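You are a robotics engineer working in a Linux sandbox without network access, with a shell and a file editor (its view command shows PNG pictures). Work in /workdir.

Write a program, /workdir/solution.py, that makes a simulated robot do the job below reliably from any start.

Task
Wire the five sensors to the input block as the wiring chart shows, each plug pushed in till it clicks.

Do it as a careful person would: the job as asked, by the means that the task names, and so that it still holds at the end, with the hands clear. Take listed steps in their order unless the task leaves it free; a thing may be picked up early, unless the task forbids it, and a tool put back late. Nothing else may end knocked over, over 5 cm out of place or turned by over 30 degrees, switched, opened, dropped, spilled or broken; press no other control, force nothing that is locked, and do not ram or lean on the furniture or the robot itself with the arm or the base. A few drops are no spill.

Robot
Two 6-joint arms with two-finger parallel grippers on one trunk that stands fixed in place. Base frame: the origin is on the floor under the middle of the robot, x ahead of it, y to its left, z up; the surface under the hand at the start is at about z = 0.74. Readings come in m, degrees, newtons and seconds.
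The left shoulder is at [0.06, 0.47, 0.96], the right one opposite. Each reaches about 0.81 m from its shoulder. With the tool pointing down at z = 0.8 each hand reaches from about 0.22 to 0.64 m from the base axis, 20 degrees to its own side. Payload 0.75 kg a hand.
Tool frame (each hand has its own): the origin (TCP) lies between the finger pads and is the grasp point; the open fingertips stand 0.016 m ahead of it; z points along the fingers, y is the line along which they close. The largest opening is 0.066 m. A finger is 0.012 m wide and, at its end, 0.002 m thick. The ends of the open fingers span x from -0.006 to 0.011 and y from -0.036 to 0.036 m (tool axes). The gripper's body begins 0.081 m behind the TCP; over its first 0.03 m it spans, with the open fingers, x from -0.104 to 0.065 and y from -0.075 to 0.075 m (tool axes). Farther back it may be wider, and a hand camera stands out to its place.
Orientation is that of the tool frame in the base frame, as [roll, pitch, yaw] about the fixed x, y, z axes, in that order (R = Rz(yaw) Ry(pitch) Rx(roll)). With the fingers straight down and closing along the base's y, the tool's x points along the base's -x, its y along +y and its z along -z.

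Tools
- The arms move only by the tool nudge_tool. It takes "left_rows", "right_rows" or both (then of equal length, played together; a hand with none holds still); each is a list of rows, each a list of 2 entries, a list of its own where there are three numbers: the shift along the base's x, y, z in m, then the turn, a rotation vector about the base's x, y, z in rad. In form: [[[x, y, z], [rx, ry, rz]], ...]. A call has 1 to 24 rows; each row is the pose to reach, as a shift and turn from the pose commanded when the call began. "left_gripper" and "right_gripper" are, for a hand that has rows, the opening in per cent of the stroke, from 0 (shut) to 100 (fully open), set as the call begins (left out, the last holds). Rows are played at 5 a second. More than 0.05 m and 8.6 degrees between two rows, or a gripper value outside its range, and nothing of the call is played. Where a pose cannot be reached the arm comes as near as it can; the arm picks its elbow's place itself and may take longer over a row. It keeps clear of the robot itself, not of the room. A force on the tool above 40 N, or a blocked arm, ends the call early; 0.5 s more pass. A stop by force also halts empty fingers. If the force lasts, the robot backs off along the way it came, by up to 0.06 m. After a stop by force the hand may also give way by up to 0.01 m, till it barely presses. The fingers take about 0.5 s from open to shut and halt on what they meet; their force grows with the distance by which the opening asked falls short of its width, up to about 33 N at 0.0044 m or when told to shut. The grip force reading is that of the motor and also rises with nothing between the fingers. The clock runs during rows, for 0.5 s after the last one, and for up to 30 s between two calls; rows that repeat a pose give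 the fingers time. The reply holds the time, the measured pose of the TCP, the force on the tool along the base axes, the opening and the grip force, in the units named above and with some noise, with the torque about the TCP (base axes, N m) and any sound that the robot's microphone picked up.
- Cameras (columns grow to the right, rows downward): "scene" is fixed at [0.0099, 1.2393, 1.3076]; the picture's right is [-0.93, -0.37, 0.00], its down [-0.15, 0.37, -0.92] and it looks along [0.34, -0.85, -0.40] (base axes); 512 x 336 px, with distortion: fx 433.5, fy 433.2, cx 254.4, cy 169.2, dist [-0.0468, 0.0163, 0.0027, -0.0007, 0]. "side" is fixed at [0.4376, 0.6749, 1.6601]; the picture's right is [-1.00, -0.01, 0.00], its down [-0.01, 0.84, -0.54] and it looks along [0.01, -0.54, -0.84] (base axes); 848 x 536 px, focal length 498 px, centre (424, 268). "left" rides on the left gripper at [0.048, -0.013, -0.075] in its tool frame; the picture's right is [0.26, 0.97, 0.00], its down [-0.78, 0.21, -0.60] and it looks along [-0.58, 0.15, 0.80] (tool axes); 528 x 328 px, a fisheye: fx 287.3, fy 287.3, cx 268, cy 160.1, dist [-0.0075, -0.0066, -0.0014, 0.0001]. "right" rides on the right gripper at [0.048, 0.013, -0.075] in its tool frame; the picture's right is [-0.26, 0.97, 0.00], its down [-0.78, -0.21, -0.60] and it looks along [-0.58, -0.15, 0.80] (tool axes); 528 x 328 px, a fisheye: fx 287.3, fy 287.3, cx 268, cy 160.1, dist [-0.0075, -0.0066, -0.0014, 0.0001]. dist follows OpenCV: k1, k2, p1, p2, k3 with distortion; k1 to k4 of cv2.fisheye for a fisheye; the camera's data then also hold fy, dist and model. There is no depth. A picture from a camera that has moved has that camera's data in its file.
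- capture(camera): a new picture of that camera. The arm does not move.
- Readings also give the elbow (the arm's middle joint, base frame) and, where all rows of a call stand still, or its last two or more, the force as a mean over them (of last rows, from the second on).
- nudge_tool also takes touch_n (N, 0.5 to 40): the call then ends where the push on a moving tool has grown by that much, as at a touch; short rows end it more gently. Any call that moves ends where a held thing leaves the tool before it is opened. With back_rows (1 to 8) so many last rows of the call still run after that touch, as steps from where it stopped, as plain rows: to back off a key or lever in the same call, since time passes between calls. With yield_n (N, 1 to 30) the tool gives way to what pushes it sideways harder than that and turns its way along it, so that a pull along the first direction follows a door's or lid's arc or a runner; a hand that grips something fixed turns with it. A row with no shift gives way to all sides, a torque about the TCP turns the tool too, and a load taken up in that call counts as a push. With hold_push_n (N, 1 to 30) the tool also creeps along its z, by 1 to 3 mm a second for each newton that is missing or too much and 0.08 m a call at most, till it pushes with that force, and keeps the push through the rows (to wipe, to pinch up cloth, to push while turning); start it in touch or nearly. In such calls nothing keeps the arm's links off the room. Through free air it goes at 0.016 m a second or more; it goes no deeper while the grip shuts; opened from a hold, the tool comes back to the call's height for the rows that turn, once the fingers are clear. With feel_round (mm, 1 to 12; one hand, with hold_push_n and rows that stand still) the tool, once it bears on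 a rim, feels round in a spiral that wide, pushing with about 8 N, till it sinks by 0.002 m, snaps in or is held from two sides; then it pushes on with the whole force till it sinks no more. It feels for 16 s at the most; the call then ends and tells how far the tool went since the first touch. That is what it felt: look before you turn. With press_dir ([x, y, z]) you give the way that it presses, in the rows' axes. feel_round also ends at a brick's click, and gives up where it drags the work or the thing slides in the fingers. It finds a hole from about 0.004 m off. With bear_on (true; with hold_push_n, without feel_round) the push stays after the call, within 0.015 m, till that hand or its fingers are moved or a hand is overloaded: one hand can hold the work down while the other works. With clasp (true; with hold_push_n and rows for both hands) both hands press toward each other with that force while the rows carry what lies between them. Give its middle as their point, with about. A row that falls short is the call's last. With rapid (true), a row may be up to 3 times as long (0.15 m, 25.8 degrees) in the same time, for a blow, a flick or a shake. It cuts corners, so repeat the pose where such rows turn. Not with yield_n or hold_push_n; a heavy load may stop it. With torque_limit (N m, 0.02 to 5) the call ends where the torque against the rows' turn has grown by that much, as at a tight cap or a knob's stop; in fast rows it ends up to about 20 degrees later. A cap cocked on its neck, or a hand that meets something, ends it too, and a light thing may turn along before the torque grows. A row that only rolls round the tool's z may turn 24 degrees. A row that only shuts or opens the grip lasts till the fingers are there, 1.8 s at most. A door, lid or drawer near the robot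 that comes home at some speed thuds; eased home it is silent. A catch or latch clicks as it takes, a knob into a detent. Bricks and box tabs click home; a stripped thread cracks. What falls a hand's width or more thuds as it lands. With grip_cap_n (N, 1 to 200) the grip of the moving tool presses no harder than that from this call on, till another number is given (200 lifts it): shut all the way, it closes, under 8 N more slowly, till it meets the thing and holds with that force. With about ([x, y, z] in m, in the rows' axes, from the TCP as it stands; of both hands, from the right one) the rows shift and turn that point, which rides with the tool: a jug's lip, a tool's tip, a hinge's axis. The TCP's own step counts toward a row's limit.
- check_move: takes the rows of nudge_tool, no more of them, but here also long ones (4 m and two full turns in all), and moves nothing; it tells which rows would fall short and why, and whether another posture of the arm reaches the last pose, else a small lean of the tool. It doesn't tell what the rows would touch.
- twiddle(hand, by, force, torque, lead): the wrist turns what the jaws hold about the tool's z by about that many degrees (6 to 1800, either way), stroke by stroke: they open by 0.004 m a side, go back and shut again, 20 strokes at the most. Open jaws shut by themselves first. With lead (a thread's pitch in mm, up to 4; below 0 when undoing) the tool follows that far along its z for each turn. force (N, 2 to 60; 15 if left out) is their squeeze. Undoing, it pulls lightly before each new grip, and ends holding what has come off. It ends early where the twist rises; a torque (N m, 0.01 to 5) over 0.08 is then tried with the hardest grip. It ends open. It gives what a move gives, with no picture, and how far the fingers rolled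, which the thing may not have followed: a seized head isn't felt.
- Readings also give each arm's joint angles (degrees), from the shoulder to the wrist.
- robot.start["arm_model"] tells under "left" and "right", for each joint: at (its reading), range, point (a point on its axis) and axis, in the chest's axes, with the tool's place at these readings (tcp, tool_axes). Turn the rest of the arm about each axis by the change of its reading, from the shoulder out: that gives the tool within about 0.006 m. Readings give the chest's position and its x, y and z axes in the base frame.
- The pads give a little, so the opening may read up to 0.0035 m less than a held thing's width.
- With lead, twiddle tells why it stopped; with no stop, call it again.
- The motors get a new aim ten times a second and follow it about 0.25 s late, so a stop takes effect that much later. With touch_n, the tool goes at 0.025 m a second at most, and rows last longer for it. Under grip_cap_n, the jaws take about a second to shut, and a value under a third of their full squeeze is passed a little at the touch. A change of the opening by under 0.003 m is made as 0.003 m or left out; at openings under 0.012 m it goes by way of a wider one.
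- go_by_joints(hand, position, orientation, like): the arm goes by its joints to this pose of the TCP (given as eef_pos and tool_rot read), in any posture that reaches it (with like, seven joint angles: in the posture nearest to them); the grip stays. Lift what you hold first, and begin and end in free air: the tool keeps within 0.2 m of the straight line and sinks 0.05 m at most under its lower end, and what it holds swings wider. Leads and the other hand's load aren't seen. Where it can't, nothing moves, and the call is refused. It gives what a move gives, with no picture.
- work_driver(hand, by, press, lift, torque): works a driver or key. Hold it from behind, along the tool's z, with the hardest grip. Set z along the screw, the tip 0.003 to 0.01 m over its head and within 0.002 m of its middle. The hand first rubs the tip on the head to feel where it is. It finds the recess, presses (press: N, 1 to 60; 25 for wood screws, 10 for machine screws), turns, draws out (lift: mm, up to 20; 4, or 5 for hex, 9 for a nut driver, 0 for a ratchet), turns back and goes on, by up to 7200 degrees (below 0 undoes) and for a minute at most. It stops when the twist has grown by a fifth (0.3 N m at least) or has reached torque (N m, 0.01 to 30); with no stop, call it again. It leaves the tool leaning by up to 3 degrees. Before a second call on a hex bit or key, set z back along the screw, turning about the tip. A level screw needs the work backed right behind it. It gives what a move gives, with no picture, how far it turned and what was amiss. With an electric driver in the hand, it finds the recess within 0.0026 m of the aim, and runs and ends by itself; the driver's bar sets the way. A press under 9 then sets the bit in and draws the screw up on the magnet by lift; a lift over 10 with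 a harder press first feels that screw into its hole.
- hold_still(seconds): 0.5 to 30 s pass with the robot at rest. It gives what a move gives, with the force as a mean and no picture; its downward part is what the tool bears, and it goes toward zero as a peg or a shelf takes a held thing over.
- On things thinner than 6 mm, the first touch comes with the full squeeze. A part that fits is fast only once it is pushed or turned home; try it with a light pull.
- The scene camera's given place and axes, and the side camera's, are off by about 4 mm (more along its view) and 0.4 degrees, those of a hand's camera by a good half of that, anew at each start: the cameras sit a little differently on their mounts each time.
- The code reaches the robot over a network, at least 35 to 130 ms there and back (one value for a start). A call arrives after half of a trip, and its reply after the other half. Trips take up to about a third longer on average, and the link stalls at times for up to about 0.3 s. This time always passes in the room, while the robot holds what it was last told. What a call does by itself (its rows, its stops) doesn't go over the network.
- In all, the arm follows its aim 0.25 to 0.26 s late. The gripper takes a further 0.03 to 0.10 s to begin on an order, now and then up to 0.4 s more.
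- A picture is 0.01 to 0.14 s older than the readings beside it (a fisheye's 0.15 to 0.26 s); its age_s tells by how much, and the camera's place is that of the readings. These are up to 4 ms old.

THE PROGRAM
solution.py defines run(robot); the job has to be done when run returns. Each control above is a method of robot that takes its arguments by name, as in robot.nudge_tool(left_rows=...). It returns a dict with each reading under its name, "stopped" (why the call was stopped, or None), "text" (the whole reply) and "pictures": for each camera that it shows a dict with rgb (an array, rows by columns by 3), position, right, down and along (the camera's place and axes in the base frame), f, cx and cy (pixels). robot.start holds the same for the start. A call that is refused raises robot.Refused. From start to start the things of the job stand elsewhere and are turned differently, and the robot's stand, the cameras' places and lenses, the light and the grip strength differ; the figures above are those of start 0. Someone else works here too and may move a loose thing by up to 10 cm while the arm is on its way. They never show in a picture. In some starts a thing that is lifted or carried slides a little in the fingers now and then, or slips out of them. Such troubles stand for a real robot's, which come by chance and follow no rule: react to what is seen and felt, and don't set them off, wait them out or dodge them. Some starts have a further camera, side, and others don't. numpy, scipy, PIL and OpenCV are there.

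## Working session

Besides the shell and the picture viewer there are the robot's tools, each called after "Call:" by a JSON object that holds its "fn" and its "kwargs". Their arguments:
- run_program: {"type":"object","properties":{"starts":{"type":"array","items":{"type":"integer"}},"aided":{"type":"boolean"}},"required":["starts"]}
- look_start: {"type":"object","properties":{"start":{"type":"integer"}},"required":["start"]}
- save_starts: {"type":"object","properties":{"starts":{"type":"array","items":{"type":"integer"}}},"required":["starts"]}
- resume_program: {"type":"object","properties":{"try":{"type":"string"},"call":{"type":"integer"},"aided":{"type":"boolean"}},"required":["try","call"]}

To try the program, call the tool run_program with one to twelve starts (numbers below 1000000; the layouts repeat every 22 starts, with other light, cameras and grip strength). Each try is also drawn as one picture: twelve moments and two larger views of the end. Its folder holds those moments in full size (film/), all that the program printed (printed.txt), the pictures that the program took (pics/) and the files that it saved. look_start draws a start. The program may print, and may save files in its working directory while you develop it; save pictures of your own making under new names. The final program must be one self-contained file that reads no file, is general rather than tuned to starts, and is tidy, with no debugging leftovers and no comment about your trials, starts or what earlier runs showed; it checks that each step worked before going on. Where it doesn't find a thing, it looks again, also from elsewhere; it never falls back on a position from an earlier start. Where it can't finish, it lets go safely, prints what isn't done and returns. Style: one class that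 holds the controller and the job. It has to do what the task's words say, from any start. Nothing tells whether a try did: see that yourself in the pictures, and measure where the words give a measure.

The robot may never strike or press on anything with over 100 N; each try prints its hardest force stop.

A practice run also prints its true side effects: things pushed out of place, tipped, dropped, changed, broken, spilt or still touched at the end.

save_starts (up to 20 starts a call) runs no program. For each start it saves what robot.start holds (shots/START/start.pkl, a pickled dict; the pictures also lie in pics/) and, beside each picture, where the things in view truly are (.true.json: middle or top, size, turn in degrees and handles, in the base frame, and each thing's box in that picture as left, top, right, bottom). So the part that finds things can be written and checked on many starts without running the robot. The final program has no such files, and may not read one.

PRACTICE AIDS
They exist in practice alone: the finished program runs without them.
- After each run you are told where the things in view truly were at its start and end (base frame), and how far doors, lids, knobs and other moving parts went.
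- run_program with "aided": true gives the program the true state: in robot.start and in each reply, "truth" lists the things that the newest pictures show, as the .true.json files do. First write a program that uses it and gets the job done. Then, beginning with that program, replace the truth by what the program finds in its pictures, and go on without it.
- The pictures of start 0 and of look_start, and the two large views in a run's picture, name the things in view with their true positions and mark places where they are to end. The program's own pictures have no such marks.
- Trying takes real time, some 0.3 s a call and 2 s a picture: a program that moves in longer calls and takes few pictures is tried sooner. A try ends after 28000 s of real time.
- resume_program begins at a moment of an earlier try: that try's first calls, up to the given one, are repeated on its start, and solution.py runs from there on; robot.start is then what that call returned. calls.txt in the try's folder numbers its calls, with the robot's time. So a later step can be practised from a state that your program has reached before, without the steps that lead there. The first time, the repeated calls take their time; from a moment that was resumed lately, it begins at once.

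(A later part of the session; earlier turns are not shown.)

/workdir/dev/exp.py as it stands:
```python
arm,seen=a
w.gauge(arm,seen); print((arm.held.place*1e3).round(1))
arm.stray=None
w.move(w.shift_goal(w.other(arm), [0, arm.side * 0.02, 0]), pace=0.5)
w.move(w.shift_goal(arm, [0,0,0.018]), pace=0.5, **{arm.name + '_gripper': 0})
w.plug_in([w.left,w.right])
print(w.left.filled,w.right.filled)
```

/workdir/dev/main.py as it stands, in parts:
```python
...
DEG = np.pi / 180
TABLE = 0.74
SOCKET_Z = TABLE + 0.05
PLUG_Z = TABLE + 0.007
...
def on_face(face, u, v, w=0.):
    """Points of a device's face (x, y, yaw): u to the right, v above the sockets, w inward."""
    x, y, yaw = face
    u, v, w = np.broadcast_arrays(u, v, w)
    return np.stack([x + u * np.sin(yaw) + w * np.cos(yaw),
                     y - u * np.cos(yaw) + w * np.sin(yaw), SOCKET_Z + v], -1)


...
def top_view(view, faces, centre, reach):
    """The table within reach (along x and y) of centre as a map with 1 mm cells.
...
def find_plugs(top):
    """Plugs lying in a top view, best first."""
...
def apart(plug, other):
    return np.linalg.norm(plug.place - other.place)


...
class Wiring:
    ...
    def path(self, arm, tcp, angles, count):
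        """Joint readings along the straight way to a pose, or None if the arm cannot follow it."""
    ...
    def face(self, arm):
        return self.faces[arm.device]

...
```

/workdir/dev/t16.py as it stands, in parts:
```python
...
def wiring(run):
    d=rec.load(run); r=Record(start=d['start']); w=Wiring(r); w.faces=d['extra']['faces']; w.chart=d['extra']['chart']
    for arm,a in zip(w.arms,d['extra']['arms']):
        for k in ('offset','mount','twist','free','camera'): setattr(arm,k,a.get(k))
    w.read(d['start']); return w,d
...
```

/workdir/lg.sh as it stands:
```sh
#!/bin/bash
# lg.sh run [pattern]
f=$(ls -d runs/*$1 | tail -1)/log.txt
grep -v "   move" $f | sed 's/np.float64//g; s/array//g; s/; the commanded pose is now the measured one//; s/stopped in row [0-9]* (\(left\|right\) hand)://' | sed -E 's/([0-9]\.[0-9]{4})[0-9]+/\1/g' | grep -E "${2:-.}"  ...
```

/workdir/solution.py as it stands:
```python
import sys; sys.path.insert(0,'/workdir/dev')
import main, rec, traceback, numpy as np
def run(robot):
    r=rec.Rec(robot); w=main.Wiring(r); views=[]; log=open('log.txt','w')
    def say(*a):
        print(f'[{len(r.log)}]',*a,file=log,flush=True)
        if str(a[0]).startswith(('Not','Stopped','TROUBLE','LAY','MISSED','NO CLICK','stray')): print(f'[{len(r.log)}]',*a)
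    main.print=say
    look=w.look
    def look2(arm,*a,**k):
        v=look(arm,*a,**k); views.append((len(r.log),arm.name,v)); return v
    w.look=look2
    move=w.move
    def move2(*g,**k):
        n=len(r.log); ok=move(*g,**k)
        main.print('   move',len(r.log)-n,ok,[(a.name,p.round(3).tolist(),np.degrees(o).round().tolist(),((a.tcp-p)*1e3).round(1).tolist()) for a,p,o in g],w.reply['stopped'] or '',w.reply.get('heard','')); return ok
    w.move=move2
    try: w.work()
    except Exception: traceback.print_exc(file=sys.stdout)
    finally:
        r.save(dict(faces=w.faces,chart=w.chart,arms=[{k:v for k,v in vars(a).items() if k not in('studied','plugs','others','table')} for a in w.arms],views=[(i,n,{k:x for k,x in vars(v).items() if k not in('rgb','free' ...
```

View /workdir/v/a.png

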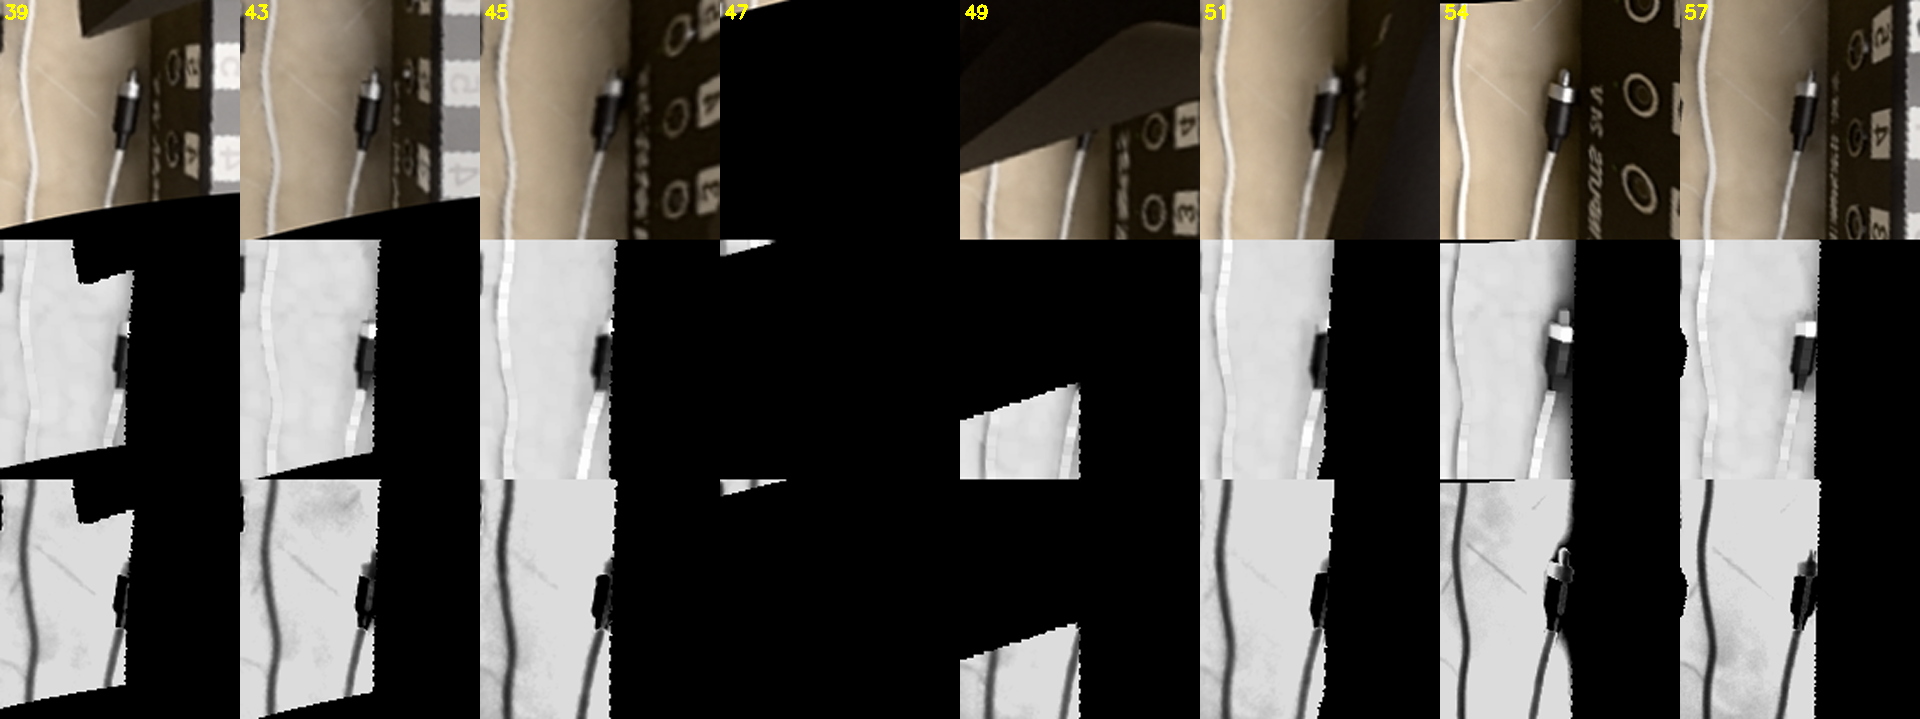

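```bash
cd /workdir && cat dev/resume.py; for r in 395 417 439 461 483; do ./lg.sh 048_start$r "pick right|lowest" 150 | sed 's/[()]//g' | grep -A1 -E "0\.(59|60)" | head -4; done; ./lg.sh 048_start351 "push right|try right|stands|retry" 150 | sed 's/[()]//g' | awk -F'[][]' '$2>394 && $2<510' | head -70
```

```text
import sys; sys.path.insert(0,'/workdir/dev')
import main, rec, traceback, numpy as np, pickle, cv2, importlib, json
def run(robot):
    cfg=json.load(open('/workdir/dev/resume.json'))
    old=importlib.import_module(cfg['old']); old.print=lambda *a:None
    d=pickle.load(open('/workdir/runs/'+cfg['run']+'/rec.pkl','rb')); N=int([c for c in cfg['calls']][int(open('/workdir/dev/count').read())]); n0=int(open('/workdir/dev/count').read()); open('/workdir/dev/count','w').write(str(n0+1))
    class Done(BaseException): pass
    class H:
        start=d['start']; Refused=robot.Refused; i=0
        def __getattr__(s,name):
            def call(**kw):
                s.i+=1
                if s.i>N: return getattr(robot,name)(**kw)
                n,k,r=d['log'][s.i-1]; assert n==name,(s.i,n,name)
                r=dict(r); r['pictures']={c:dict(p,rgb=cv2.imdecode(p['rgb'],1)) for c,p in r['pictures'].items()}
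                return r
            return call
    h=H(); w=old.Wiring(h); meth=cfg['method']; orig=getattr(w,meth)
    main.print=lambda *a:print(f'[{h.i}]',*a) if not str(a[0]).startswith(tuple(cfg.get('mute',['@']))) else None
    def hook(*a,**k):
        if h.i<N: return orig(*a,**k)
        assert h.i==N,h.i
        delattr(w,meth); w.__class__=main.Wiring; w.read(w.reply)
        exec(open('/workdir/dev/exp.py').read(),dict(vars(main),w=w,a=a,robot=robot,print=main.print))
        raise Done()
    setattr(w,meth,hook)
    try: w.work()
    except Done: pass
[53] pick right [ 0.5993, -0.0848,  0.747 ], -81, 0.85 0.03, 18.47, [-81.,   0.,  30.], 0.019, 0.0
[59]   lowest 0.0002 gap 0.0119 [-3. -2.  2.]
[53] pick right [ 0.5996, -0.0852,  0.747 ], -79, 0.91 inf, inf, False
[63] pick right [ 0.598 , -0.0846,  0.747 ], -79, 0.9 2.0, 18.47, [-79.,   0.,  30.], 0.019, 0.0
[69]   lowest -0.0 gap 0.012 [-5. -5.  3.]
[74] pick right [ 0.5986, -0.0859,  0.747 ], -80, 0.9 0.0, 18.47, [-80.,   0.,  30.], 0.019, 0.0
[81]   lowest 0.0006 gap 0.012 [-9. -8.  3.]
[45] pick right [ 0.5993, -0.0852,  0.747 ], -80, 0.85 0.04, 18.47, [-80.,   0.,  30.], 0.019, 0.0
[51]   lowest 0.0002 gap 0.0122 [-7. -6.  4.]
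[45] pick right [ 0.5987, -0.0853,  0.747 ], -79, 0.88 0.0, 18.47, [-79.,   0.,  30.], 0.019, 0.0
[51]   lowest -0.0002 gap 0.0122 [-10.  -8.   3.]
[406] push right 2 0.033   [ 2.3  1.3 32.5] [-0.5 -0.2  0.1] [-11.  -8.   2.]
[407] push right 2 0.0305   [ 0.5  0.4 30.4] [-0.4 -0.3  0.2] [-12.  -8.   2.]
[408] push right 2 0.028   [ 0.7  0.5 28.2] [ 0.2  0.3 -0.2] [-11.  -9.   1.]
[409] push right 2 0   [-0.6  0.5 25.1] [ 0.2 -0.5 -0.3] [-17. -11.   4.] [0. 0. 0.] [ 5.  3. -2.]
[410] push right 2 5   [-0.   0.2 23.7] [ 0.3 -0.1 -0.4] [-10.  -3.   2.] [5. 0. 0.] [-1. -5. -1.]
[411] push right 2 10   [-0.   0.4 22.5] [ 0.1 -0.1 -0.2] [-15.  -3.   2.] [10.  0.  0.] [ 3. -5. -0.]
[412] push right 2 14   [-0.3  0.5 21.7] [ 0.1  0.1 -0.3] [-28. -10.  -1.] [14.  0.  0.] [17.  2.  3.]
[413] push right 2 17   [-0.4 -0.  20.2] [ 0.   0.1 -0.2] [-21.  -3.   3.] [17.  0.  0.] [ 9. -5. -1.]
[414] push right 2 20  the force on the tool passed   [-0.2  0.1 20.3] [-0.3 -0.5 -0.4] [-11.  -8.   2.] [20.  2.  0.] [-1.  0.  0.]
[415] push right 2 10   [-0.5 -0.  20. ] [-0.1 -0.4 -0.2] [-26. -12.   5.] [10.  0.  0.] [15.  4. -3.]
[416] push right 2 20  the force on the tool passed   [-0.3  0.1 20.2] [-0.1 -0.6 -0.3] [-10.  -7.   0.] [20.  2.  0.] [-2. -1.  2.]
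[417] push right 2 10   [-0.7 -0.3 19.9] [-0.3 -0.5 -0.1] [-23.  -9.   4.] [10.  0.  0.] [11.  1. -3.]
[418] push right 2 20  the force on the tool passed   [-0.4 -0.1 20.1] [-0.3 -0.6 -0.4] [-11.  -9.  -0.] [20.  2.  0.] [-1.  1.  2.]
[419] try right [0.5 0.5] [ 0.7  0.5 28.2] stuck 0.02 20
[420] stands right [-1.6 -1.3] [0.21 0.16]
[424] push right 2 0.025   [ 0.5 -0.9 25.5] [0.  0.  0.2] [-13.  -8.   2.]
[425] push right 2 0.0225   [-0.1  0.7 22.4] [0.2 0.  0.3] [-12.  -9.   2.]
[426] push right 2 0.02   [-0.1  1.2 20.8] [-0.2 -0.2  0. ] [-13.  -9.   3.]
[427] push right 2 shut   [ 0.1  0.7 20.8] [-0.2 -0.2  0. ] [-12.  -9.   3.] 0.0119
[428] push right 2 0   [ 0.1  0.6 20.7] [-0.  -0.3 -0.4] [-17. -13.   4.] [0. 0. 0.] [ 4.  4. -2.]
[429] push right 2 5   [ 0.   0.6 20.6] [-0.2 -0.2 -0.5] [-9. -2.  5.] [5. 0. 0.] [-4. -7. -2.]
[430] push right 2 10   [ 0.   0.8 20.2] [-0.3 -0.5 -0.7] [-22.  -8.   6.] [10.  0.  0.] [ 9. -1. -3.]
[431] push right 2 14   [-0.2  0.8 20.2] [-0.3 -0.5 -0.7] [-30. -12.   3.] [14.  0.  0.] [17.  2.  0.]
[432] push right 2 17   [-0.4  0.4 19.8] [-0.3 -0.5 -0.7] [-25.  -6.   6.] [17.  0.  0.] [12. -3. -3.]
[433] push right 2 20  the force on the tool passed   [ 0.   0.4 20.2] [-0.5 -0.7 -0.9] [-11.  -7.  -1.] [20.  2.  0.] [-2. -2.  4.]
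[434] push right 2 10   [-1.1 -0.9 19.7] [-0.8 -0.5 -0. ] [-7.  2.  4.] [10.  0.  0.] [ -6. -11.  -2.]
[435] push right 2 20   [-1.1 -0.9 18.4] [-0.7 -0.   0.1] [-16.   1.  -1.] [20.  2.  0.] [  3. -10.   4.]
[436] push right 2 34  the force on the tool passed   [-0.6 -0.8 18.7] [-1.  -0.4 -0. ] [-10.  -7.  -0.] [34. 16.  0.] [-4. -2.  3.]
[437] push right 2 10   [-0.8 -1.  18.3] [-0.8 -0.5 -0.2] [-16.  -5.  -0.] [10.  0.  0.] [ 3. -4.  3.]
[438] push right 2 20  the force on the tool passed   [-0.4 -0.7 18.5] [-0.8 -0.7 -0.4] [-9. -7.  0.] [20.  2.  0.] [-4. -2.  3.]
[439] retry right [0.5 0.5] [-0.1  1.2 20.8] stuck 0.0186 20
[443] push right 2 0.025   [-0.3  0.3 24.4] [-0.1 -0.1 -0.1] [-12.  -9.   2.]
[444] push right 2 0.0225   [-1.   2.2 20.8] [-0.3  0.1 -0.1] [-7. -5.  1.]
[445] push right 2 0.02   [-0.4  3.8 17.9] [-0.3  0.1  0.3] [-12.  -9.   2.]
[448] push right 2 0.025   [ 0.4 -0.4 25.9] [ 0.3  0.  -0.1] [-12.  -8.   2.]
[449] push right 2 0.0225   [ 1.   0.7 23.2] [ 0.2  0.1 -0.2] [-10.  -8.   2.]
[450] push right 2 0.02   [-0.5  1.2 20.7] [ 0.3  0.3 -0. ] [-12.  -8.   3.]
[451] push right 2 shut   [-0.2  0.5 20.8] [-0.3 -0.2  0. ] [-11.  -7.   3.] 0.0119
[452] push right 2 0   [-0.2  0.4 20.7] [-0.3 -0.5 -0. ] [-18. -12.   6.] [0. 0. 0.] [ 6.  4. -4.]
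[453] push right 2 5   [-0.3  0.4 20.6] [-0.5 -0.7 -0. ] [-22. -11.   6.] [5. 0. 0.] [10.  3. -3.]
[454] push right 2 10   [-0.4  0.4 20.5] [-0.6 -0.8 -0.1] [-23.  -9.   5.] [10.  0.  0.] [11.  0. -3.]
[455] push right 2 14   [-0.5  0.4 20.5] [-0.7 -0.8 -0.1] [-32. -13.   5.] [14.  0.  0.] [20.  4. -3.]
[456] push right 2 17   [-0.7 -0.  20.1] [-0.6 -0.7 -0. ] [-20.  -3.   4.] [17.  0.  0.] [ 7. -6. -2.]
[457] push right 2 20  the force on the tool passed   [-0.2  0.2 20.5] [-0.6 -1.  -0.4] [-11.  -8.  -0.] [20.  2.  0.] [-2.  0.  3.]
[458] push right 2 10   [-0.7 -0.7 19.9] [-0.8 -0.8  0.1] [-18.  -6.   2.] [10.  0.  0.] [ 6. -2. -0.]
[459] push right 2 20   [-1.  -0.7 19.7] [-0.7 -0.7  0.2] [-24.  -6.   1.] [20.  2.  0.] [11. -3.  1.]
[460] push right 2 34  the force on the tool passed   [-0.3  0.2 17.5] [-1.3 -0.5  0.2] [-11.  -8.   0.] [34. 16.  0.] [-1. -0.  2.]
[461] push right 2 10   [-0.5  0.2 17.3] [-1.  -0.8  0.2] [-31. -14.  -1.] [10.  0.  0.] [19.  6.  3.]
[462] push right 2 20  the force on the tool passed   [ 0.   0.3 17.6] [-1.1 -1.1 -0.1] [-12.  -7.  -1.] [20.  2.  0.] [-0. -2.  3.]
[463] retry right [0.5 0.5] [-0.5  1.2 20.7] stuck 0.0176 20
[467] push right 2 0.025   [ 0.4  0.1 25.2] [ 0.2 -0.  -0.2] [-12.  -8.   2.]
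[468] push right 2 0.0225   [ 0.2  0.7 21.8] [0.2 0.  0. ] [-8. -5.  3.]
[469] push right 2 0.02   [ 0.2  0.7 20.3] [-0.2 -0.  -0.1] [-13.  -8.   2.]
[470] push right 2 shut   [ 0.   0.8 20.1] [-0.1  0.1 -0.1] [-14. -10.   3.] 0.0119
[471] push right 2 0   [ 0.   0.7 20. ] [-0.2 -0.3 -0.1] [-18. -14.   6.] [0. 0. 0.] [ 5.  6. -4.]
[472] push right 2 5   [-0.   0.8 20. ] [-0.4 -0.6 -0.1] [-17.  -8.   4.] [5. 0. 0.] [ 4.  0. -2.]
[473] push right 2 10   [-0.4 -0.  19.7] [-0.6 -0.5 -0. ] [-11.  -2.   7.] [10.  0.  0.] [-2. -6. -5.]
[474] push right 2 14   [-0.5  0.2 19.7] [-0.5 -0.5 -0. ] [-24.  -7.   2.] [14.  0.  0.] [11. -0.  0.]
[475] push right 2 17   [-0.6  0.2 19.6] [-0.5 -0.5 -0.1] [-29.  -9.   1.] [17.  0.  0.] [16.  1.  1.]
[476] push right 2 20  the force on the tool passed   [-0.1  0.2 19.9] [-0.6 -0.8 -0.4] [-11.  -8.   0.] [20.  2.  0.] [-2.  0.  2.]
[477] push right 2 10   [-0.8 -0.5 19.4] [-0.7 -0.6  0.1] [-11.   0.   4.] [10.  0.  0.] [-2. -8. -2.]
[478] push right 2 20   [-0.9 -0.4 17.9] [-0.5 -0.   0.1] [-36. -14.  -1.] [20.  2.  0.] [24.  6.  3.]
[479] push right 2 34  the force on the tool passed   [-0.1 -0.3 18.5] [-0.7 -0.3 -0.1] [-12.  -9.   0.] [34. 16.  0.] [-1.  1.  2.]
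[480] push right 2 10   [-0.4 -0.3 18.2] [-0.7 -0.3  0.2] [-29. -12.  -1.] [10.  0.  0.] [16.  4.  3.]
[481] push right 2 20  the force on the tool passed   [ 0.  -0.2 18.4] [-0.8 -0.5 -0. ] [-12. -10.  -0.] [20.  2.  0.] [-1.  2.  2.]
[482] retry right [0.5 0.5] [ 0.2  0.7 20.3] stuck 0.0184 20
[486] push right 2 0.025   [ 0.7  0.  24.3] [ 0.1 -0.1  0.1] [-13.  -8.   2.]
[487] push right 2 0.0225   [ 1.1  0.  22.9] [-0.3  0.   0.1] [-10.  -7.   2.]
[488] push right 2 0.02   [-0.6 -0.3 20.7] [ 0.  -0.  -0.1] [-13. -10.   2.]
[489] push right 2 shut   [-0.5 -0.4 20.6] [0. 0. 0.] [-1. -0.  4.] 0.0121
```

```bash
cd /workdir && cat > dev/t53.py <<'EOF'
import sys; sys.path.insert(0,'dev')
from t16 import *
from multiprocessing import Pool
old=main.solid
def raised(face, box, spacing=0.02):
    half, front, back, top = box
    u = np.linspace(-half, half, int(2 * half / spacing) + 2)
    return on_face(face, *np.meshgrid(u, TABLE - SOCKET_Z + np.array([0.007, top]), [front, back])).reshape(-1, 3)
def one(run):
    w,d=wiring(run); out=[]; n=0
    for v in d['views']:
        if v.call<30 or v.call>330 or getattr(v,'tag','')=='held' or v.axes[2,2]>-0.85: continue
        arm=w.right if v.arm=='right' else w.left
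        hit=v.place+v.axes[:,2]*(PLUG_Z-v.place[2])/v.axes[2,2]
        if abs(hit[1]-w.face(arm)[1])>0.3: continue
        c=np.array([w.face(arm)[0]-0.05,w.face(arm)[1],PLUG_Z]); res=[]
        for f in (old,raised):
            main.solid=f; res.append(find_plugs(top_view(v,w.faces,c,(0.1,0.2))))
        n+=1
        s=lambda ps:[(*p.place[:2].round(3).tolist(),round(p.yaw/DEG),round(float(p.score),2)) for p in ps]
        same=lambda p,ps:any(apart(p,q)<0.003 and abs(p.score-q.score)<0.03 for q in ps)
        a=[p for p in res[0] if not same(p,res[1])]; b=[p for p in res[1] if not same(p,res[0])]
        if a or b: out.append(f'{run} {v.call} {v.arm} face {w.face(arm)[0]:.3f} old {s(a)} new {s(b)}')
    return out+[f'{run} {n} views']
if __name__=='__main__':
    for o in Pool(2).imap(one,['048_start351','048_start439','046_start370','046_start380','044_start343','044_start346','038_start353','045_start357','044_start344','045_start350']): print('\n'.join(o),flush=True)
EOF
time timeout 560 python3 dev/t53.py
```

```text
048_start351 39 right face 0.614 old [] new [(0.598, -0.069, 100, 0.65)]
048_start351 43 right face 0.614 old [(0.6, -0.069, 99, 0.72)] new [(0.604, -0.085, -83, 0.81)]
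048_start351 45 right face 0.614 old [(0.599, -0.069, 99, 0.7)] new [(0.603, -0.085, -82, 0.82)]
048_start351 51 right face 0.614 old [] new [(0.599, -0.071, 100, 0.76)]
048_start351 57 right face 0.614 old [(0.603, -0.085, -80, 0.91)] new [(0.604, -0.086, -79, 0.88)]
048_start351 78 right face 0.614 old [] new [(0.601, -0.07, 99, 0.75)]
048_start351 84 right face 0.614 old [] new [(0.6, -0.072, 100, 0.7)]
048_start351 97 right face 0.614 old [(0.596, -0.048, 101, 0.68)] new [(0.599, -0.062, -81, 0.74)]
048_start351 99 right face 0.614 old [(0.601, -0.064, -81, 0.81)] new [(0.602, -0.064, -79, 0.88)]
048_start351 59 views
048_start439 68 right face 0.610 old [(0.592, -0.069, 100, 0.68)] new [(0.596, -0.085, -81, 0.78)]
048_start439 175 left face 0.616 old [(0.587, 0.387, 5, 0.73)] new [(0.587, 0.387, 6, 0.67)]
048_start439 236 left face 0.616 old [(0.598, 0.455, 56, 0.76)] new [(0.599, 0.456, 53, 0.85)]
048_start439 36 views
046_start370 38 views
046_start380 37 left face 0.516 old [(0.457, 0.482, -86, 0.65)] new []
046_start380 37 views
044_start343 128 left face 0.517 old [(0.487, 0.381, 62, 0.79)] new [(0.489, 0.381, 58, 0.82)]
044_start343 206 left face 0.517 old [(0.482, 0.373, -125, 0.68)] new [(0.488, 0.383, 54, 0.75)]
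044_start343 225 left face 0.517 old [(0.493, 0.387, 52, 0.66)] new []
044_start343 229 left face 0.517 old [(0.48, 0.372, -123, 0.66)] new [(0.489, 0.384, 55, 0.74)]
044_start343 289 left face 0.517 old [(0.483, 0.375, -124, 0.68)] new [(0.489, 0.385, 57, 0.74)]
044_start343 291 left face 0.517 old [(0.487, 0.378, -126, 0.77)] new [(0.492, 0.386, 54, 0.79)]
044_start343 52 views
044_start346 180 left face 0.517 old [(0.486, 0.397, 178, 0.69)] new [(0.497, 0.397, 0, 0.7)]
044_start346 315 left face 0.517 old [(0.486, 0.396, 177, 0.67)] new [(0.495, 0.396, -1, 0.68)]
044_start346 38 views
038_start353 39 right face 0.454 old [(0.436, -0.134, -95, 0.7)] new [(0.439, -0.134, -90, 0.86)]
038_start353 39 views
045_start357 41 views
044_start344 38 views
045_start350 64 views
real	2m1.002s
user	3m26.412s
sys	0m2.163s
```

```bash
cd /workdir && ls dev | head -100 && wc -l dev/main.py && cat build.sh && sed -n 1,330p dev/main.py
```

```text
__pycache__
ba.pkl
ba2.pkl
cam.py
count
exp.py
face.py
final_v1.py
fz.py
ih.py
kin.py
main.py
main_v1.py
main_v10.py
main_v11.py
main_v12.py
main_v13.py
main_v14.py
main_v2.py
main_v3.py
main_v4.py
main_v5.py
main_v6.py
main_v7.py
main_v8.py
main_v9.py
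pd.py
plot.py
rec.py
res.py
resume.json
resume.py
rig.py
stops.py
t1.py
t10.py
t11.py
t12.py
t13.py
t14.py
t15.py
t16.py
t17.py
t18.py
t19.py
t19b.py
t2.py
t20.py
t21.py
t22.py
t23.py
t24.py
t25.py
t26.py
t27.py
t28.py
t29.py
t2b.py
t3.py
t30.py
t31.py
t32.py
t33.py
t34.py
t35.py
t36.py
t37.py
t4.py
t40.py
t41.py
t42.py
t43.py
t44.py
t45.py
t46.py
t47.py
t48.py
t49.py
t5.py
t50.py
t51.py
t52.py
t53.py
t6.py
t7.py
t8.py
t9.py
tr.py
wrap.py
1468 dev/main.py
#!/bin/bash
grep -v '# dev$' /workdir/dev/main.py > /workdir/solution.py
python3 -m py_compile /workdir/solution.py && awk 'length>120 {print "long", FNR}' /workdir/solution.py; wc -l /workdir/solution.py; grep -n 'print(' /workdir/solution.py
"""Wire five sensors to an input block as the wiring chart shows."""
from contextlib import suppress
from itertools import product
from types import SimpleNamespace as Record

import cv2
import numpy as np
from scipy.ndimage import binary_fill_holes, distance_transform_edt, map_coordinates
from scipy.optimize import least_squares, linear_sum_assignment, minimize
from scipy.spatial.transform import Rotation

# Lengths are in m, angles in rad.
DEG = np.pi / 180
TABLE = 0.74
SOCKET_Z = TABLE + 0.05
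PLUG_Z = TABLE + 0.007
SENSORS = {'BEAM': (190, 145, 30), 'GUARD': (165, 35, 25), 'AIR': (25, 80, 170),
           'DISC': (25, 130, 60), 'SPEED': (185, 180, 165)}
BEIGE = np.array([185., 160., 120.])
SLOTS = {'rail': (np.arange(5) - 2) * 0.052, 'block': (np.arange(6) - 2.5) * 0.042}
LABEL_V, RING_W = 0.0226, 0.0014
# Half width, front, back and top of the boxes that a device fills.
BOXES = {'rail': [(0.125, 0, 0.04, 0.0865), (0.12, 0.005, 0.035, 0.1065), (0.145, -0.002, 0.042, 0.021)],
         'block': [(0.127, 0, 0.038, 0.0865)]}
PLUG_BOX = (0.008, -0.045, 0, 0.0585)
CHART_LEAN, CHART_SWATCH, CHART_NUMBER = 30 * DEG, -0.166, 0.128
CHART_ROWS = 0.2215 - 0.0408 * np.arange(5)
DIGIT_RATIO = 0.44
# Rear, front, radius and lightness of a plug's cable, boot, body, collar and pin.
PLUG_PARTS = [(-0.05, -0.025, 0.0025, 1.1), (-0.025, -0.015, 0.0037, 0.35), (-0.015, 0.0075, 0.0068, 0.3),
              (0.0075, 0.016, 0.0062, 1), (0.016, 0.0245, 0.0025, 0.9)]
LEAD_SPAN = 0.667
CELL = 0.001

DOWN = np.diag([-1., 1., -1.])
JOINTS = [0, 1, 3, 4, 5, 6]
DEAD_BAND = np.array([0.1, 0.62, 0.38, 0.1, 0.2, 0.08]) * DEG
STIFFNESS = np.array([75., 200., 260., 50., 113., 12.])
TIP = np.array([0.0036, 0, 0.016])
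STROKE = 0.066
STAND_FRONT, STAND_TOP = 0.188, 0.848
GRIP_GAPS = (0.0105, 0.0133)
# How far a held plug's middle is before the face, from just short of the socket till the fingers have slid along it.
BEFORE, RIM, HALF_IN, SEATED, SLID = 0.028, 0.0226, 0.020, 0.017, 0.0095
# The farthest that the aim may lie from the tool before the arm counts as blocked.
MOST_SAG = 0.078
CARRY_Z = TABLE + 0.075
TUG = 0.03
# Points to look down on for plugs: how far before the devices, and how far out from the middle.
SURVEY = [(0.16, 0.30), (0.06, 0.33), (0.10, 0.16), (0.14, 0.44), (0.24, 0.22), (0.17, 0.06)]
TILTS = np.array([10, 17, 24, 30, 36, 0, -10, -28]) * DEG
ROLLS = (0, 12, -12, 24, -24)


# ---------------------------------------------------------------- geometry

def spin(vector):
    return cv2.Rodrigues(np.asarray(vector, float))[0]


def turn_between(start, end):
    return Rotation.from_matrix(end @ start.T).as_rotvec()


def wrap(angle):
    return (angle + np.pi) % (2 * np.pi) - np.pi


def heading(yaw):
    return np.array([np.cos(yaw), np.sin(yaw), 0.])


def attitude(yaw, tilt, roll):
    """Tool axes: the camera faces along yaw, tilt swings the fingers ahead, roll to the left."""
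    return Rotation.from_euler('ZXY', [yaw, roll, -tilt]).as_matrix() @ DOWN


def angles_of(axes):
    yaw, roll, tilt = Rotation.from_matrix(axes @ DOWN).as_euler('ZXY')
    return np.array([yaw, -tilt, roll])


def square_up(matrix):
    u, _, vt = np.linalg.svd(np.asarray(matrix, float))
    return u @ vt


def forward(model, q):
    """TCP, tool axes and Jacobian at the joint angles q."""
    axes, shift, lines, points = np.eye(3), np.zeros(3), [], []
    for line, point, angle in zip(model.lines, model.points, q - model.q):
        lines.append(axes @ line)
        points.append(axes @ point + shift)
        step = spin(line * angle)
        shift = shift + axes @ (point - step @ point)
        axes = axes @ step
    tcp, lines = axes @ model.tcp + shift, np.array(lines)
    return tcp, axes @ model.axes, np.vstack([np.cross(lines, tcp - points).T, lines.T])


def inverse(model, tcp, axes, q):
    """Joint angles near q for a pose, or None if it is out of reach."""
    for _ in range(25):
        at, has, jacobian = forward(model, q)
        error = np.r_[tcp - at, turn_between(has, axes)]
        if np.abs(error).max() < 2e-5:
            return q if np.all((q > model.low) & (q < model.high)) else None
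        step = np.linalg.solve(jacobian.T @ jacobian + 1e-6 * np.eye(6), jacobian.T @ error)
        q = q + step * min(1, 0.3 / np.abs(step).max())
    return None


def on_face(face, u, v, w=0.):
    """Points of a device's face (x, y, yaw): u to the right, v above the sockets, w inward."""
    x, y, yaw = face
    u, v, w = np.broadcast_arrays(u, v, w)
    return np.stack([x + u * np.sin(yaw) + w * np.cos(yaw),
                     y - u * np.cos(yaw) + w * np.sin(yaw), SOCKET_Z + v], -1)


def on_chart(foot, u, v):
    """Points of the chart, which leans back from its foot (x, y, yaw): u to the right, v up the sheet."""
    return on_face(foot, u, TABLE - SOCKET_Z + v * np.cos(CHART_LEAN), v * np.sin(CHART_LEAN))


# ---------------------------------------------------------------- pictures

def project(view, points):
    """Pixels of points in a hand camera's fisheye picture."""
    local = (np.asarray(points, float) - view.place) @ view.axes
    radius = np.hypot(local[..., 0], local[..., 1]) + 1e-12
    angle = np.arctan2(radius, local[..., 2])
    scale = view.f * angle * np.polyval(view.lens, np.minimum(angle, 1.3) ** 2) / radius
    return view.centre + local[..., :2] * scale[..., None]


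def sample(view, image, points):
    """The image's values at a grid of points, and where the camera has a free sight of them."""
    pixels = project(view, points).astype(np.float32)
    return (cv2.remap(image, pixels, None, cv2.INTER_CUBIC),
            cv2.remap(view.free, pixels, None, cv2.INTER_NEAREST) > 0)


def grey(rgb):
    return rgb.mean(-1)


def vividness(rgb):
    return rgb.max(-1) - rgb.min(-1)


def hue(rgb, reference):
    ratio = np.log((np.maximum(rgb, 0) + 12) / (reference + 12)).astype(np.float32)
    return ratio[..., ::2] - ratio[..., 1:2]


def mosaic(views, images, points):
    """The mean of several pictures at a grid of points, and where any of them has a free sight."""
    samples = [sample(view, image, points) for view, image in zip(views, images)]
    count = np.sum([seen for _, seen in samples], 0, dtype=np.float32)
    total = np.sum([np.atleast_3d(patch) * seen[..., None] for patch, seen in samples], 0)
    return total / np.maximum(count, 1)[..., None], count > 0


def best_match(image, seen, pattern):
    """Correlation, column and row (to a fraction of a pixel) of the pattern's best place in what is seen."""
    image, pattern, seen = np.atleast_3d(image), np.atleast_3d(pattern), seen.astype(np.float32)
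    slide = lambda a, b: cv2.matchTemplate(np.ascontiguousarray(a), np.ascontiguousarray(b), cv2.TM_CCORR)
    box = np.ones(pattern.shape[:2], np.float32)
    count = np.maximum(slide(seen, box), 1)
    both = spread = own = 0
    for a, b in zip(np.moveaxis(image, -1, 0), np.moveaxis(pattern, -1, 0)):
        a, b = (a - a.mean()) * seen, b - b.mean()
        sum_a, sum_b = slide(a, box), slide(seen, b)
        both = both + slide(a, b) - sum_a * sum_b / count
        spread = spread + slide(a * a, box) - sum_a ** 2 / count
        own = own + slide(seen, b * b) - sum_b ** 2 / count
    scores = both / np.sqrt(np.maximum(spread * own, 1e-6)) * np.clip(2 * count / box.size - 0.6, 0, 1)
    _, score, _, (j, i) = cv2.minMaxLoc(scores)
    if not (0 < i < scores.shape[0] - 1 and 0 < j < scores.shape[1] - 1):
        return -1, j, i
    top = lambda a, b, c: 0.5 * (a - c) / min(a - 2 * b + c, -1e-9)
    return score, j + top(*scores[i, j - 1:j + 2]), i + top(*scores[i - 1:i + 2, j])


def grid(half_width, half_height, step):
    """Coordinates, to the right and upward, of the pixels of a patch about its middle."""
    n, m = round(half_width / step), round(half_height / step)
    return np.meshgrid(np.arange(-n, n + 1) * step, np.arange(m, -m - 1, -1) * step)


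def render(painter, u, v, step):
    """A painter's picture on a grid, with smooth edges."""
    thirds = (-step / 3, 0, step / 3)
    return np.mean([painter(u + a, v + b) for a in thirds for b in thirds], 0).astype(np.float32)


def paint_face(kind, u, v):
    image = np.empty(u.shape + (3,))
    image[:] = BEIGE
    if kind == 'block':
        image[(abs(u) < 0.127) & (v > -0.048)] = 35
    for index, slot in enumerate(SLOTS[kind]):
        across, radius = abs(u - slot), np.hypot(u - slot, v)
        if kind == 'block':
            image[(across < 0.01025) & (abs(v - LABEL_V) < 0.00825)] = 150
        else:
            image[(across < 0.020) & (v > -0.027)] = list(SENSORS.values())[index]
            image[(across < 0.0177) & (abs(v - LABEL_V) < 0.0065)] = 150
            image[radius < 0.0033] = 40
        image[(radius > 0.0075) & (radius < 0.0097)] = 170
    return image


def find_face(view, kind, y):
    """Search a picture for a device near y. Gives the score and the face (x, y, yaw)."""
    step, drop = 0.003, -0.009
    u, v = grid(0.141, 0.045, step)
    pattern = cv2.GaussianBlur(render(lambda a, b: paint_face(kind, a, b), u, v + drop, step), (0, 0), 0.6)
    table = np.median(view.rgb[view.free > 0], 0)
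    if kind == 'rail':
        image, pattern = hue(view.rgb, table), hue(pattern, BEIGE)
    else:
        image, pattern = grey(view.rgb), grey(pattern)
    wide, high = grid(0.42, 0.069, step)
    best = (-1, None)
    for x in np.arange(0.40, 0.72, 0.025):
        for yaw in np.arange(-16, 17, 4) * DEG:
            score, j, i = best_match(*sample(view, image, on_face((x, y, yaw), wide, high + drop)), pattern)
            if score > best[0]:
                middle = on_face((x, y, yaw), wide[0, 0] + j * step - u[0, 0], high[0, 0] - i * step - v[0, 0])
                ray = middle - view.place
                middle = view.place + ray * (SOCKET_Z - view.place[2]) / ray[2]
                best = (score, np.array([middle[0], middle[1], yaw]))
    return best


def face_marks(view, kind, face, reach):
    """Socket rings and labels seen within reach of their expected places, as (u, v, w, column, row)."""
    step, marks = 0.0005, []
    for index, slot in enumerate(SLOTS[kind]):
        white = kind == 'rail' and index == 4
        channel = grey if kind == 'block' or white else vividness
        label = (LABEL_V, 0, 0.0145 if kind == 'block' else 0.0195, 0.010)
        for v0, w0, width, height in [(0, 0, 0.007, 0.007)] if white else [(0, -RING_W, 0.013, 0.013), label]:
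            corner = project(view, on_face(face, slot + np.array([0, step, 0]), v0 + np.array([0, 0, step]), w0))
            across, down = np.linalg.norm(corner[1:] - corner[0], axis=1)
            wide, high = grid(width + reach, height + reach, step)
            patch, seen = sample(view, view.rgb, on_face(face, slot + wide, v0 + high, w0))
            if min(across, down) < 0.2 or seen.mean() < 0.3:
                continue
            u, v = grid(width, height, step)
            pattern = channel(render(lambda a, b: paint_face(kind, a, b), slot + u, v0 + v, step))
            pattern = cv2.GaussianBlur(pattern, (0, 0), 0.7 / across, sigmaY=0.7 / down)
            score, j, i = best_match(channel(patch), seen, pattern)
            if score > 0.55 and seen[int(i):int(i) + u.shape[0], int(j):int(j) + u.shape[1]].mean() > 0.95:
                found = on_face(face, slot + wide[0, 0] + j * step - u[0, 0], v0 + high[0, 0] - i * step - v[0, 0], w0)
                marks.append([slot, v0, w0, *project(view, found)])
    return np.array(marks).reshape(-1, 5)


def paint_chart(u, v):
    image = np.full(u.shape + (3,), 200.)
    for row in CHART_ROWS:
        image[(abs(v - row) < 0.0165) & (abs(u - CHART_SWATCH) < 0.0165)] = 110
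        image[(abs(v - row) < 0.011) & (abs(u + 0.098) < 0.042)] = 130
        image[(abs(v - row) < 0.0165) & (abs(u - CHART_NUMBER) < 0.0235)] = 30
        image[(abs(v - row) < 0.012) & (abs(u - CHART_NUMBER) < 0.007)] = 120
    return image


def find_chart(views):
    """Search pictures for the chart. Gives the score and the middle of its foot as (x, y, yaw)."""
    step, rise = 0.005, CHART_ROWS.mean()
    u, v = grid(0.19, 0.11, step)
    pattern = cv2.GaussianBlur(grey(render(paint_chart, u, v + rise, step)), (0, 0), 0.6)
    images = [cv2.GaussianBlur(view.rgb.min(-1), (0, 0), 1) for view in views]
    wide, high = grid(0.52, 0.125, step)
    best = (-1, None)
    for x in np.arange(0.48, 0.88, 0.016):
        for yaw in np.arange(-36, 37, 6) * DEG:
            foot = (x, views[0].place[1], yaw)
            score, j, _ = best_match(*mosaic(views, images, on_chart(foot, wide, high + rise)), pattern)
            if score > best[0]:
                best = (score, np.r_[on_chart(foot, wide[0, 0] + j * step - u[0, 0], 0)[:2], yaw])

    def misfit(foot):
        patch, seen = mosaic(views, images, on_chart(foot, u, v + rise))
        return -np.corrcoef(patch[seen, 0], pattern[seen])[0, 1]

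    if best[1] is None:
        return best
    fit = minimize(misfit, best[1], method='Nelder-Mead', options=dict(
        initial_simplex=best[1] + np.diag([0.01, 0.005, 0.05, 0])[:, :3], xatol=3e-4, fatol=1e-3))
    return -fit.fun, fit.x


def read_chart(views, foot, digits):
    """The input's index for each sensor's index, or None where a row is not legible."""
    step, hues, scores = 0.001, [], []
    for row in CHART_ROWS:
        u, v = grid(0.008, 0.008, step)
        colours = [mosaic(views, [view.rgb for view in views], on_chart(foot, u + shift, v + row + 0.004))
                   for shift in (CHART_SWATCH, 0.03)]
        if not all(seen.any() for _, seen in colours):
            return None
        hues.append(hue(*[np.median(patch[seen], 0) for patch, seen in colours]))
        u, v = grid(0.02, 0.022, step)
        patches = [sample(view, grey(view.rgb), on_chart(foot, u + CHART_NUMBER, v + row)) for view in views]
        scores.append([max(best_match(*patch, -digit)[0] for patch in patches) for digit in digits])
    known = hue(np.array(list(SENSORS.values())), np.full(3, 180))
    _, rows = linear_sum_assignment(np.linalg.norm(known[:, None] - hues, axis=-1))
    scores = np.array(scores)[rows]
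    second, first = np.sort(scores)[:, -2:].T
    inputs = scores.argmax(1)
    print(first.round(2), (first - second).round(2), rows)  # dev
    return inputs if len(set(inputs)) == 5 and first.min() > 0.6 and (first - second).min() > 0.03 else None


def block_digits(views, face):
    """The numbers over the block's inputs, at the size of those on the chart."""
    u, v = grid(0.011, 0.015, 0.001)
    digits = []
    for slot in SLOTS['block']:
        points = on_face(face, slot + u * DIGIT_RATIO, LABEL_V + v * DIGIT_RATIO)
        sights = [(*sample(view, grey(view.rgb), points), np.linalg.norm(view.place - points[0, 0])) for view in views]
        patch = min(sights, key=lambda sight: sight[2] - 10 * sight[1].mean())[0]
        digits.append(cv2.GaussianBlur(patch, (0, 0), 0.7))
    return digits
```

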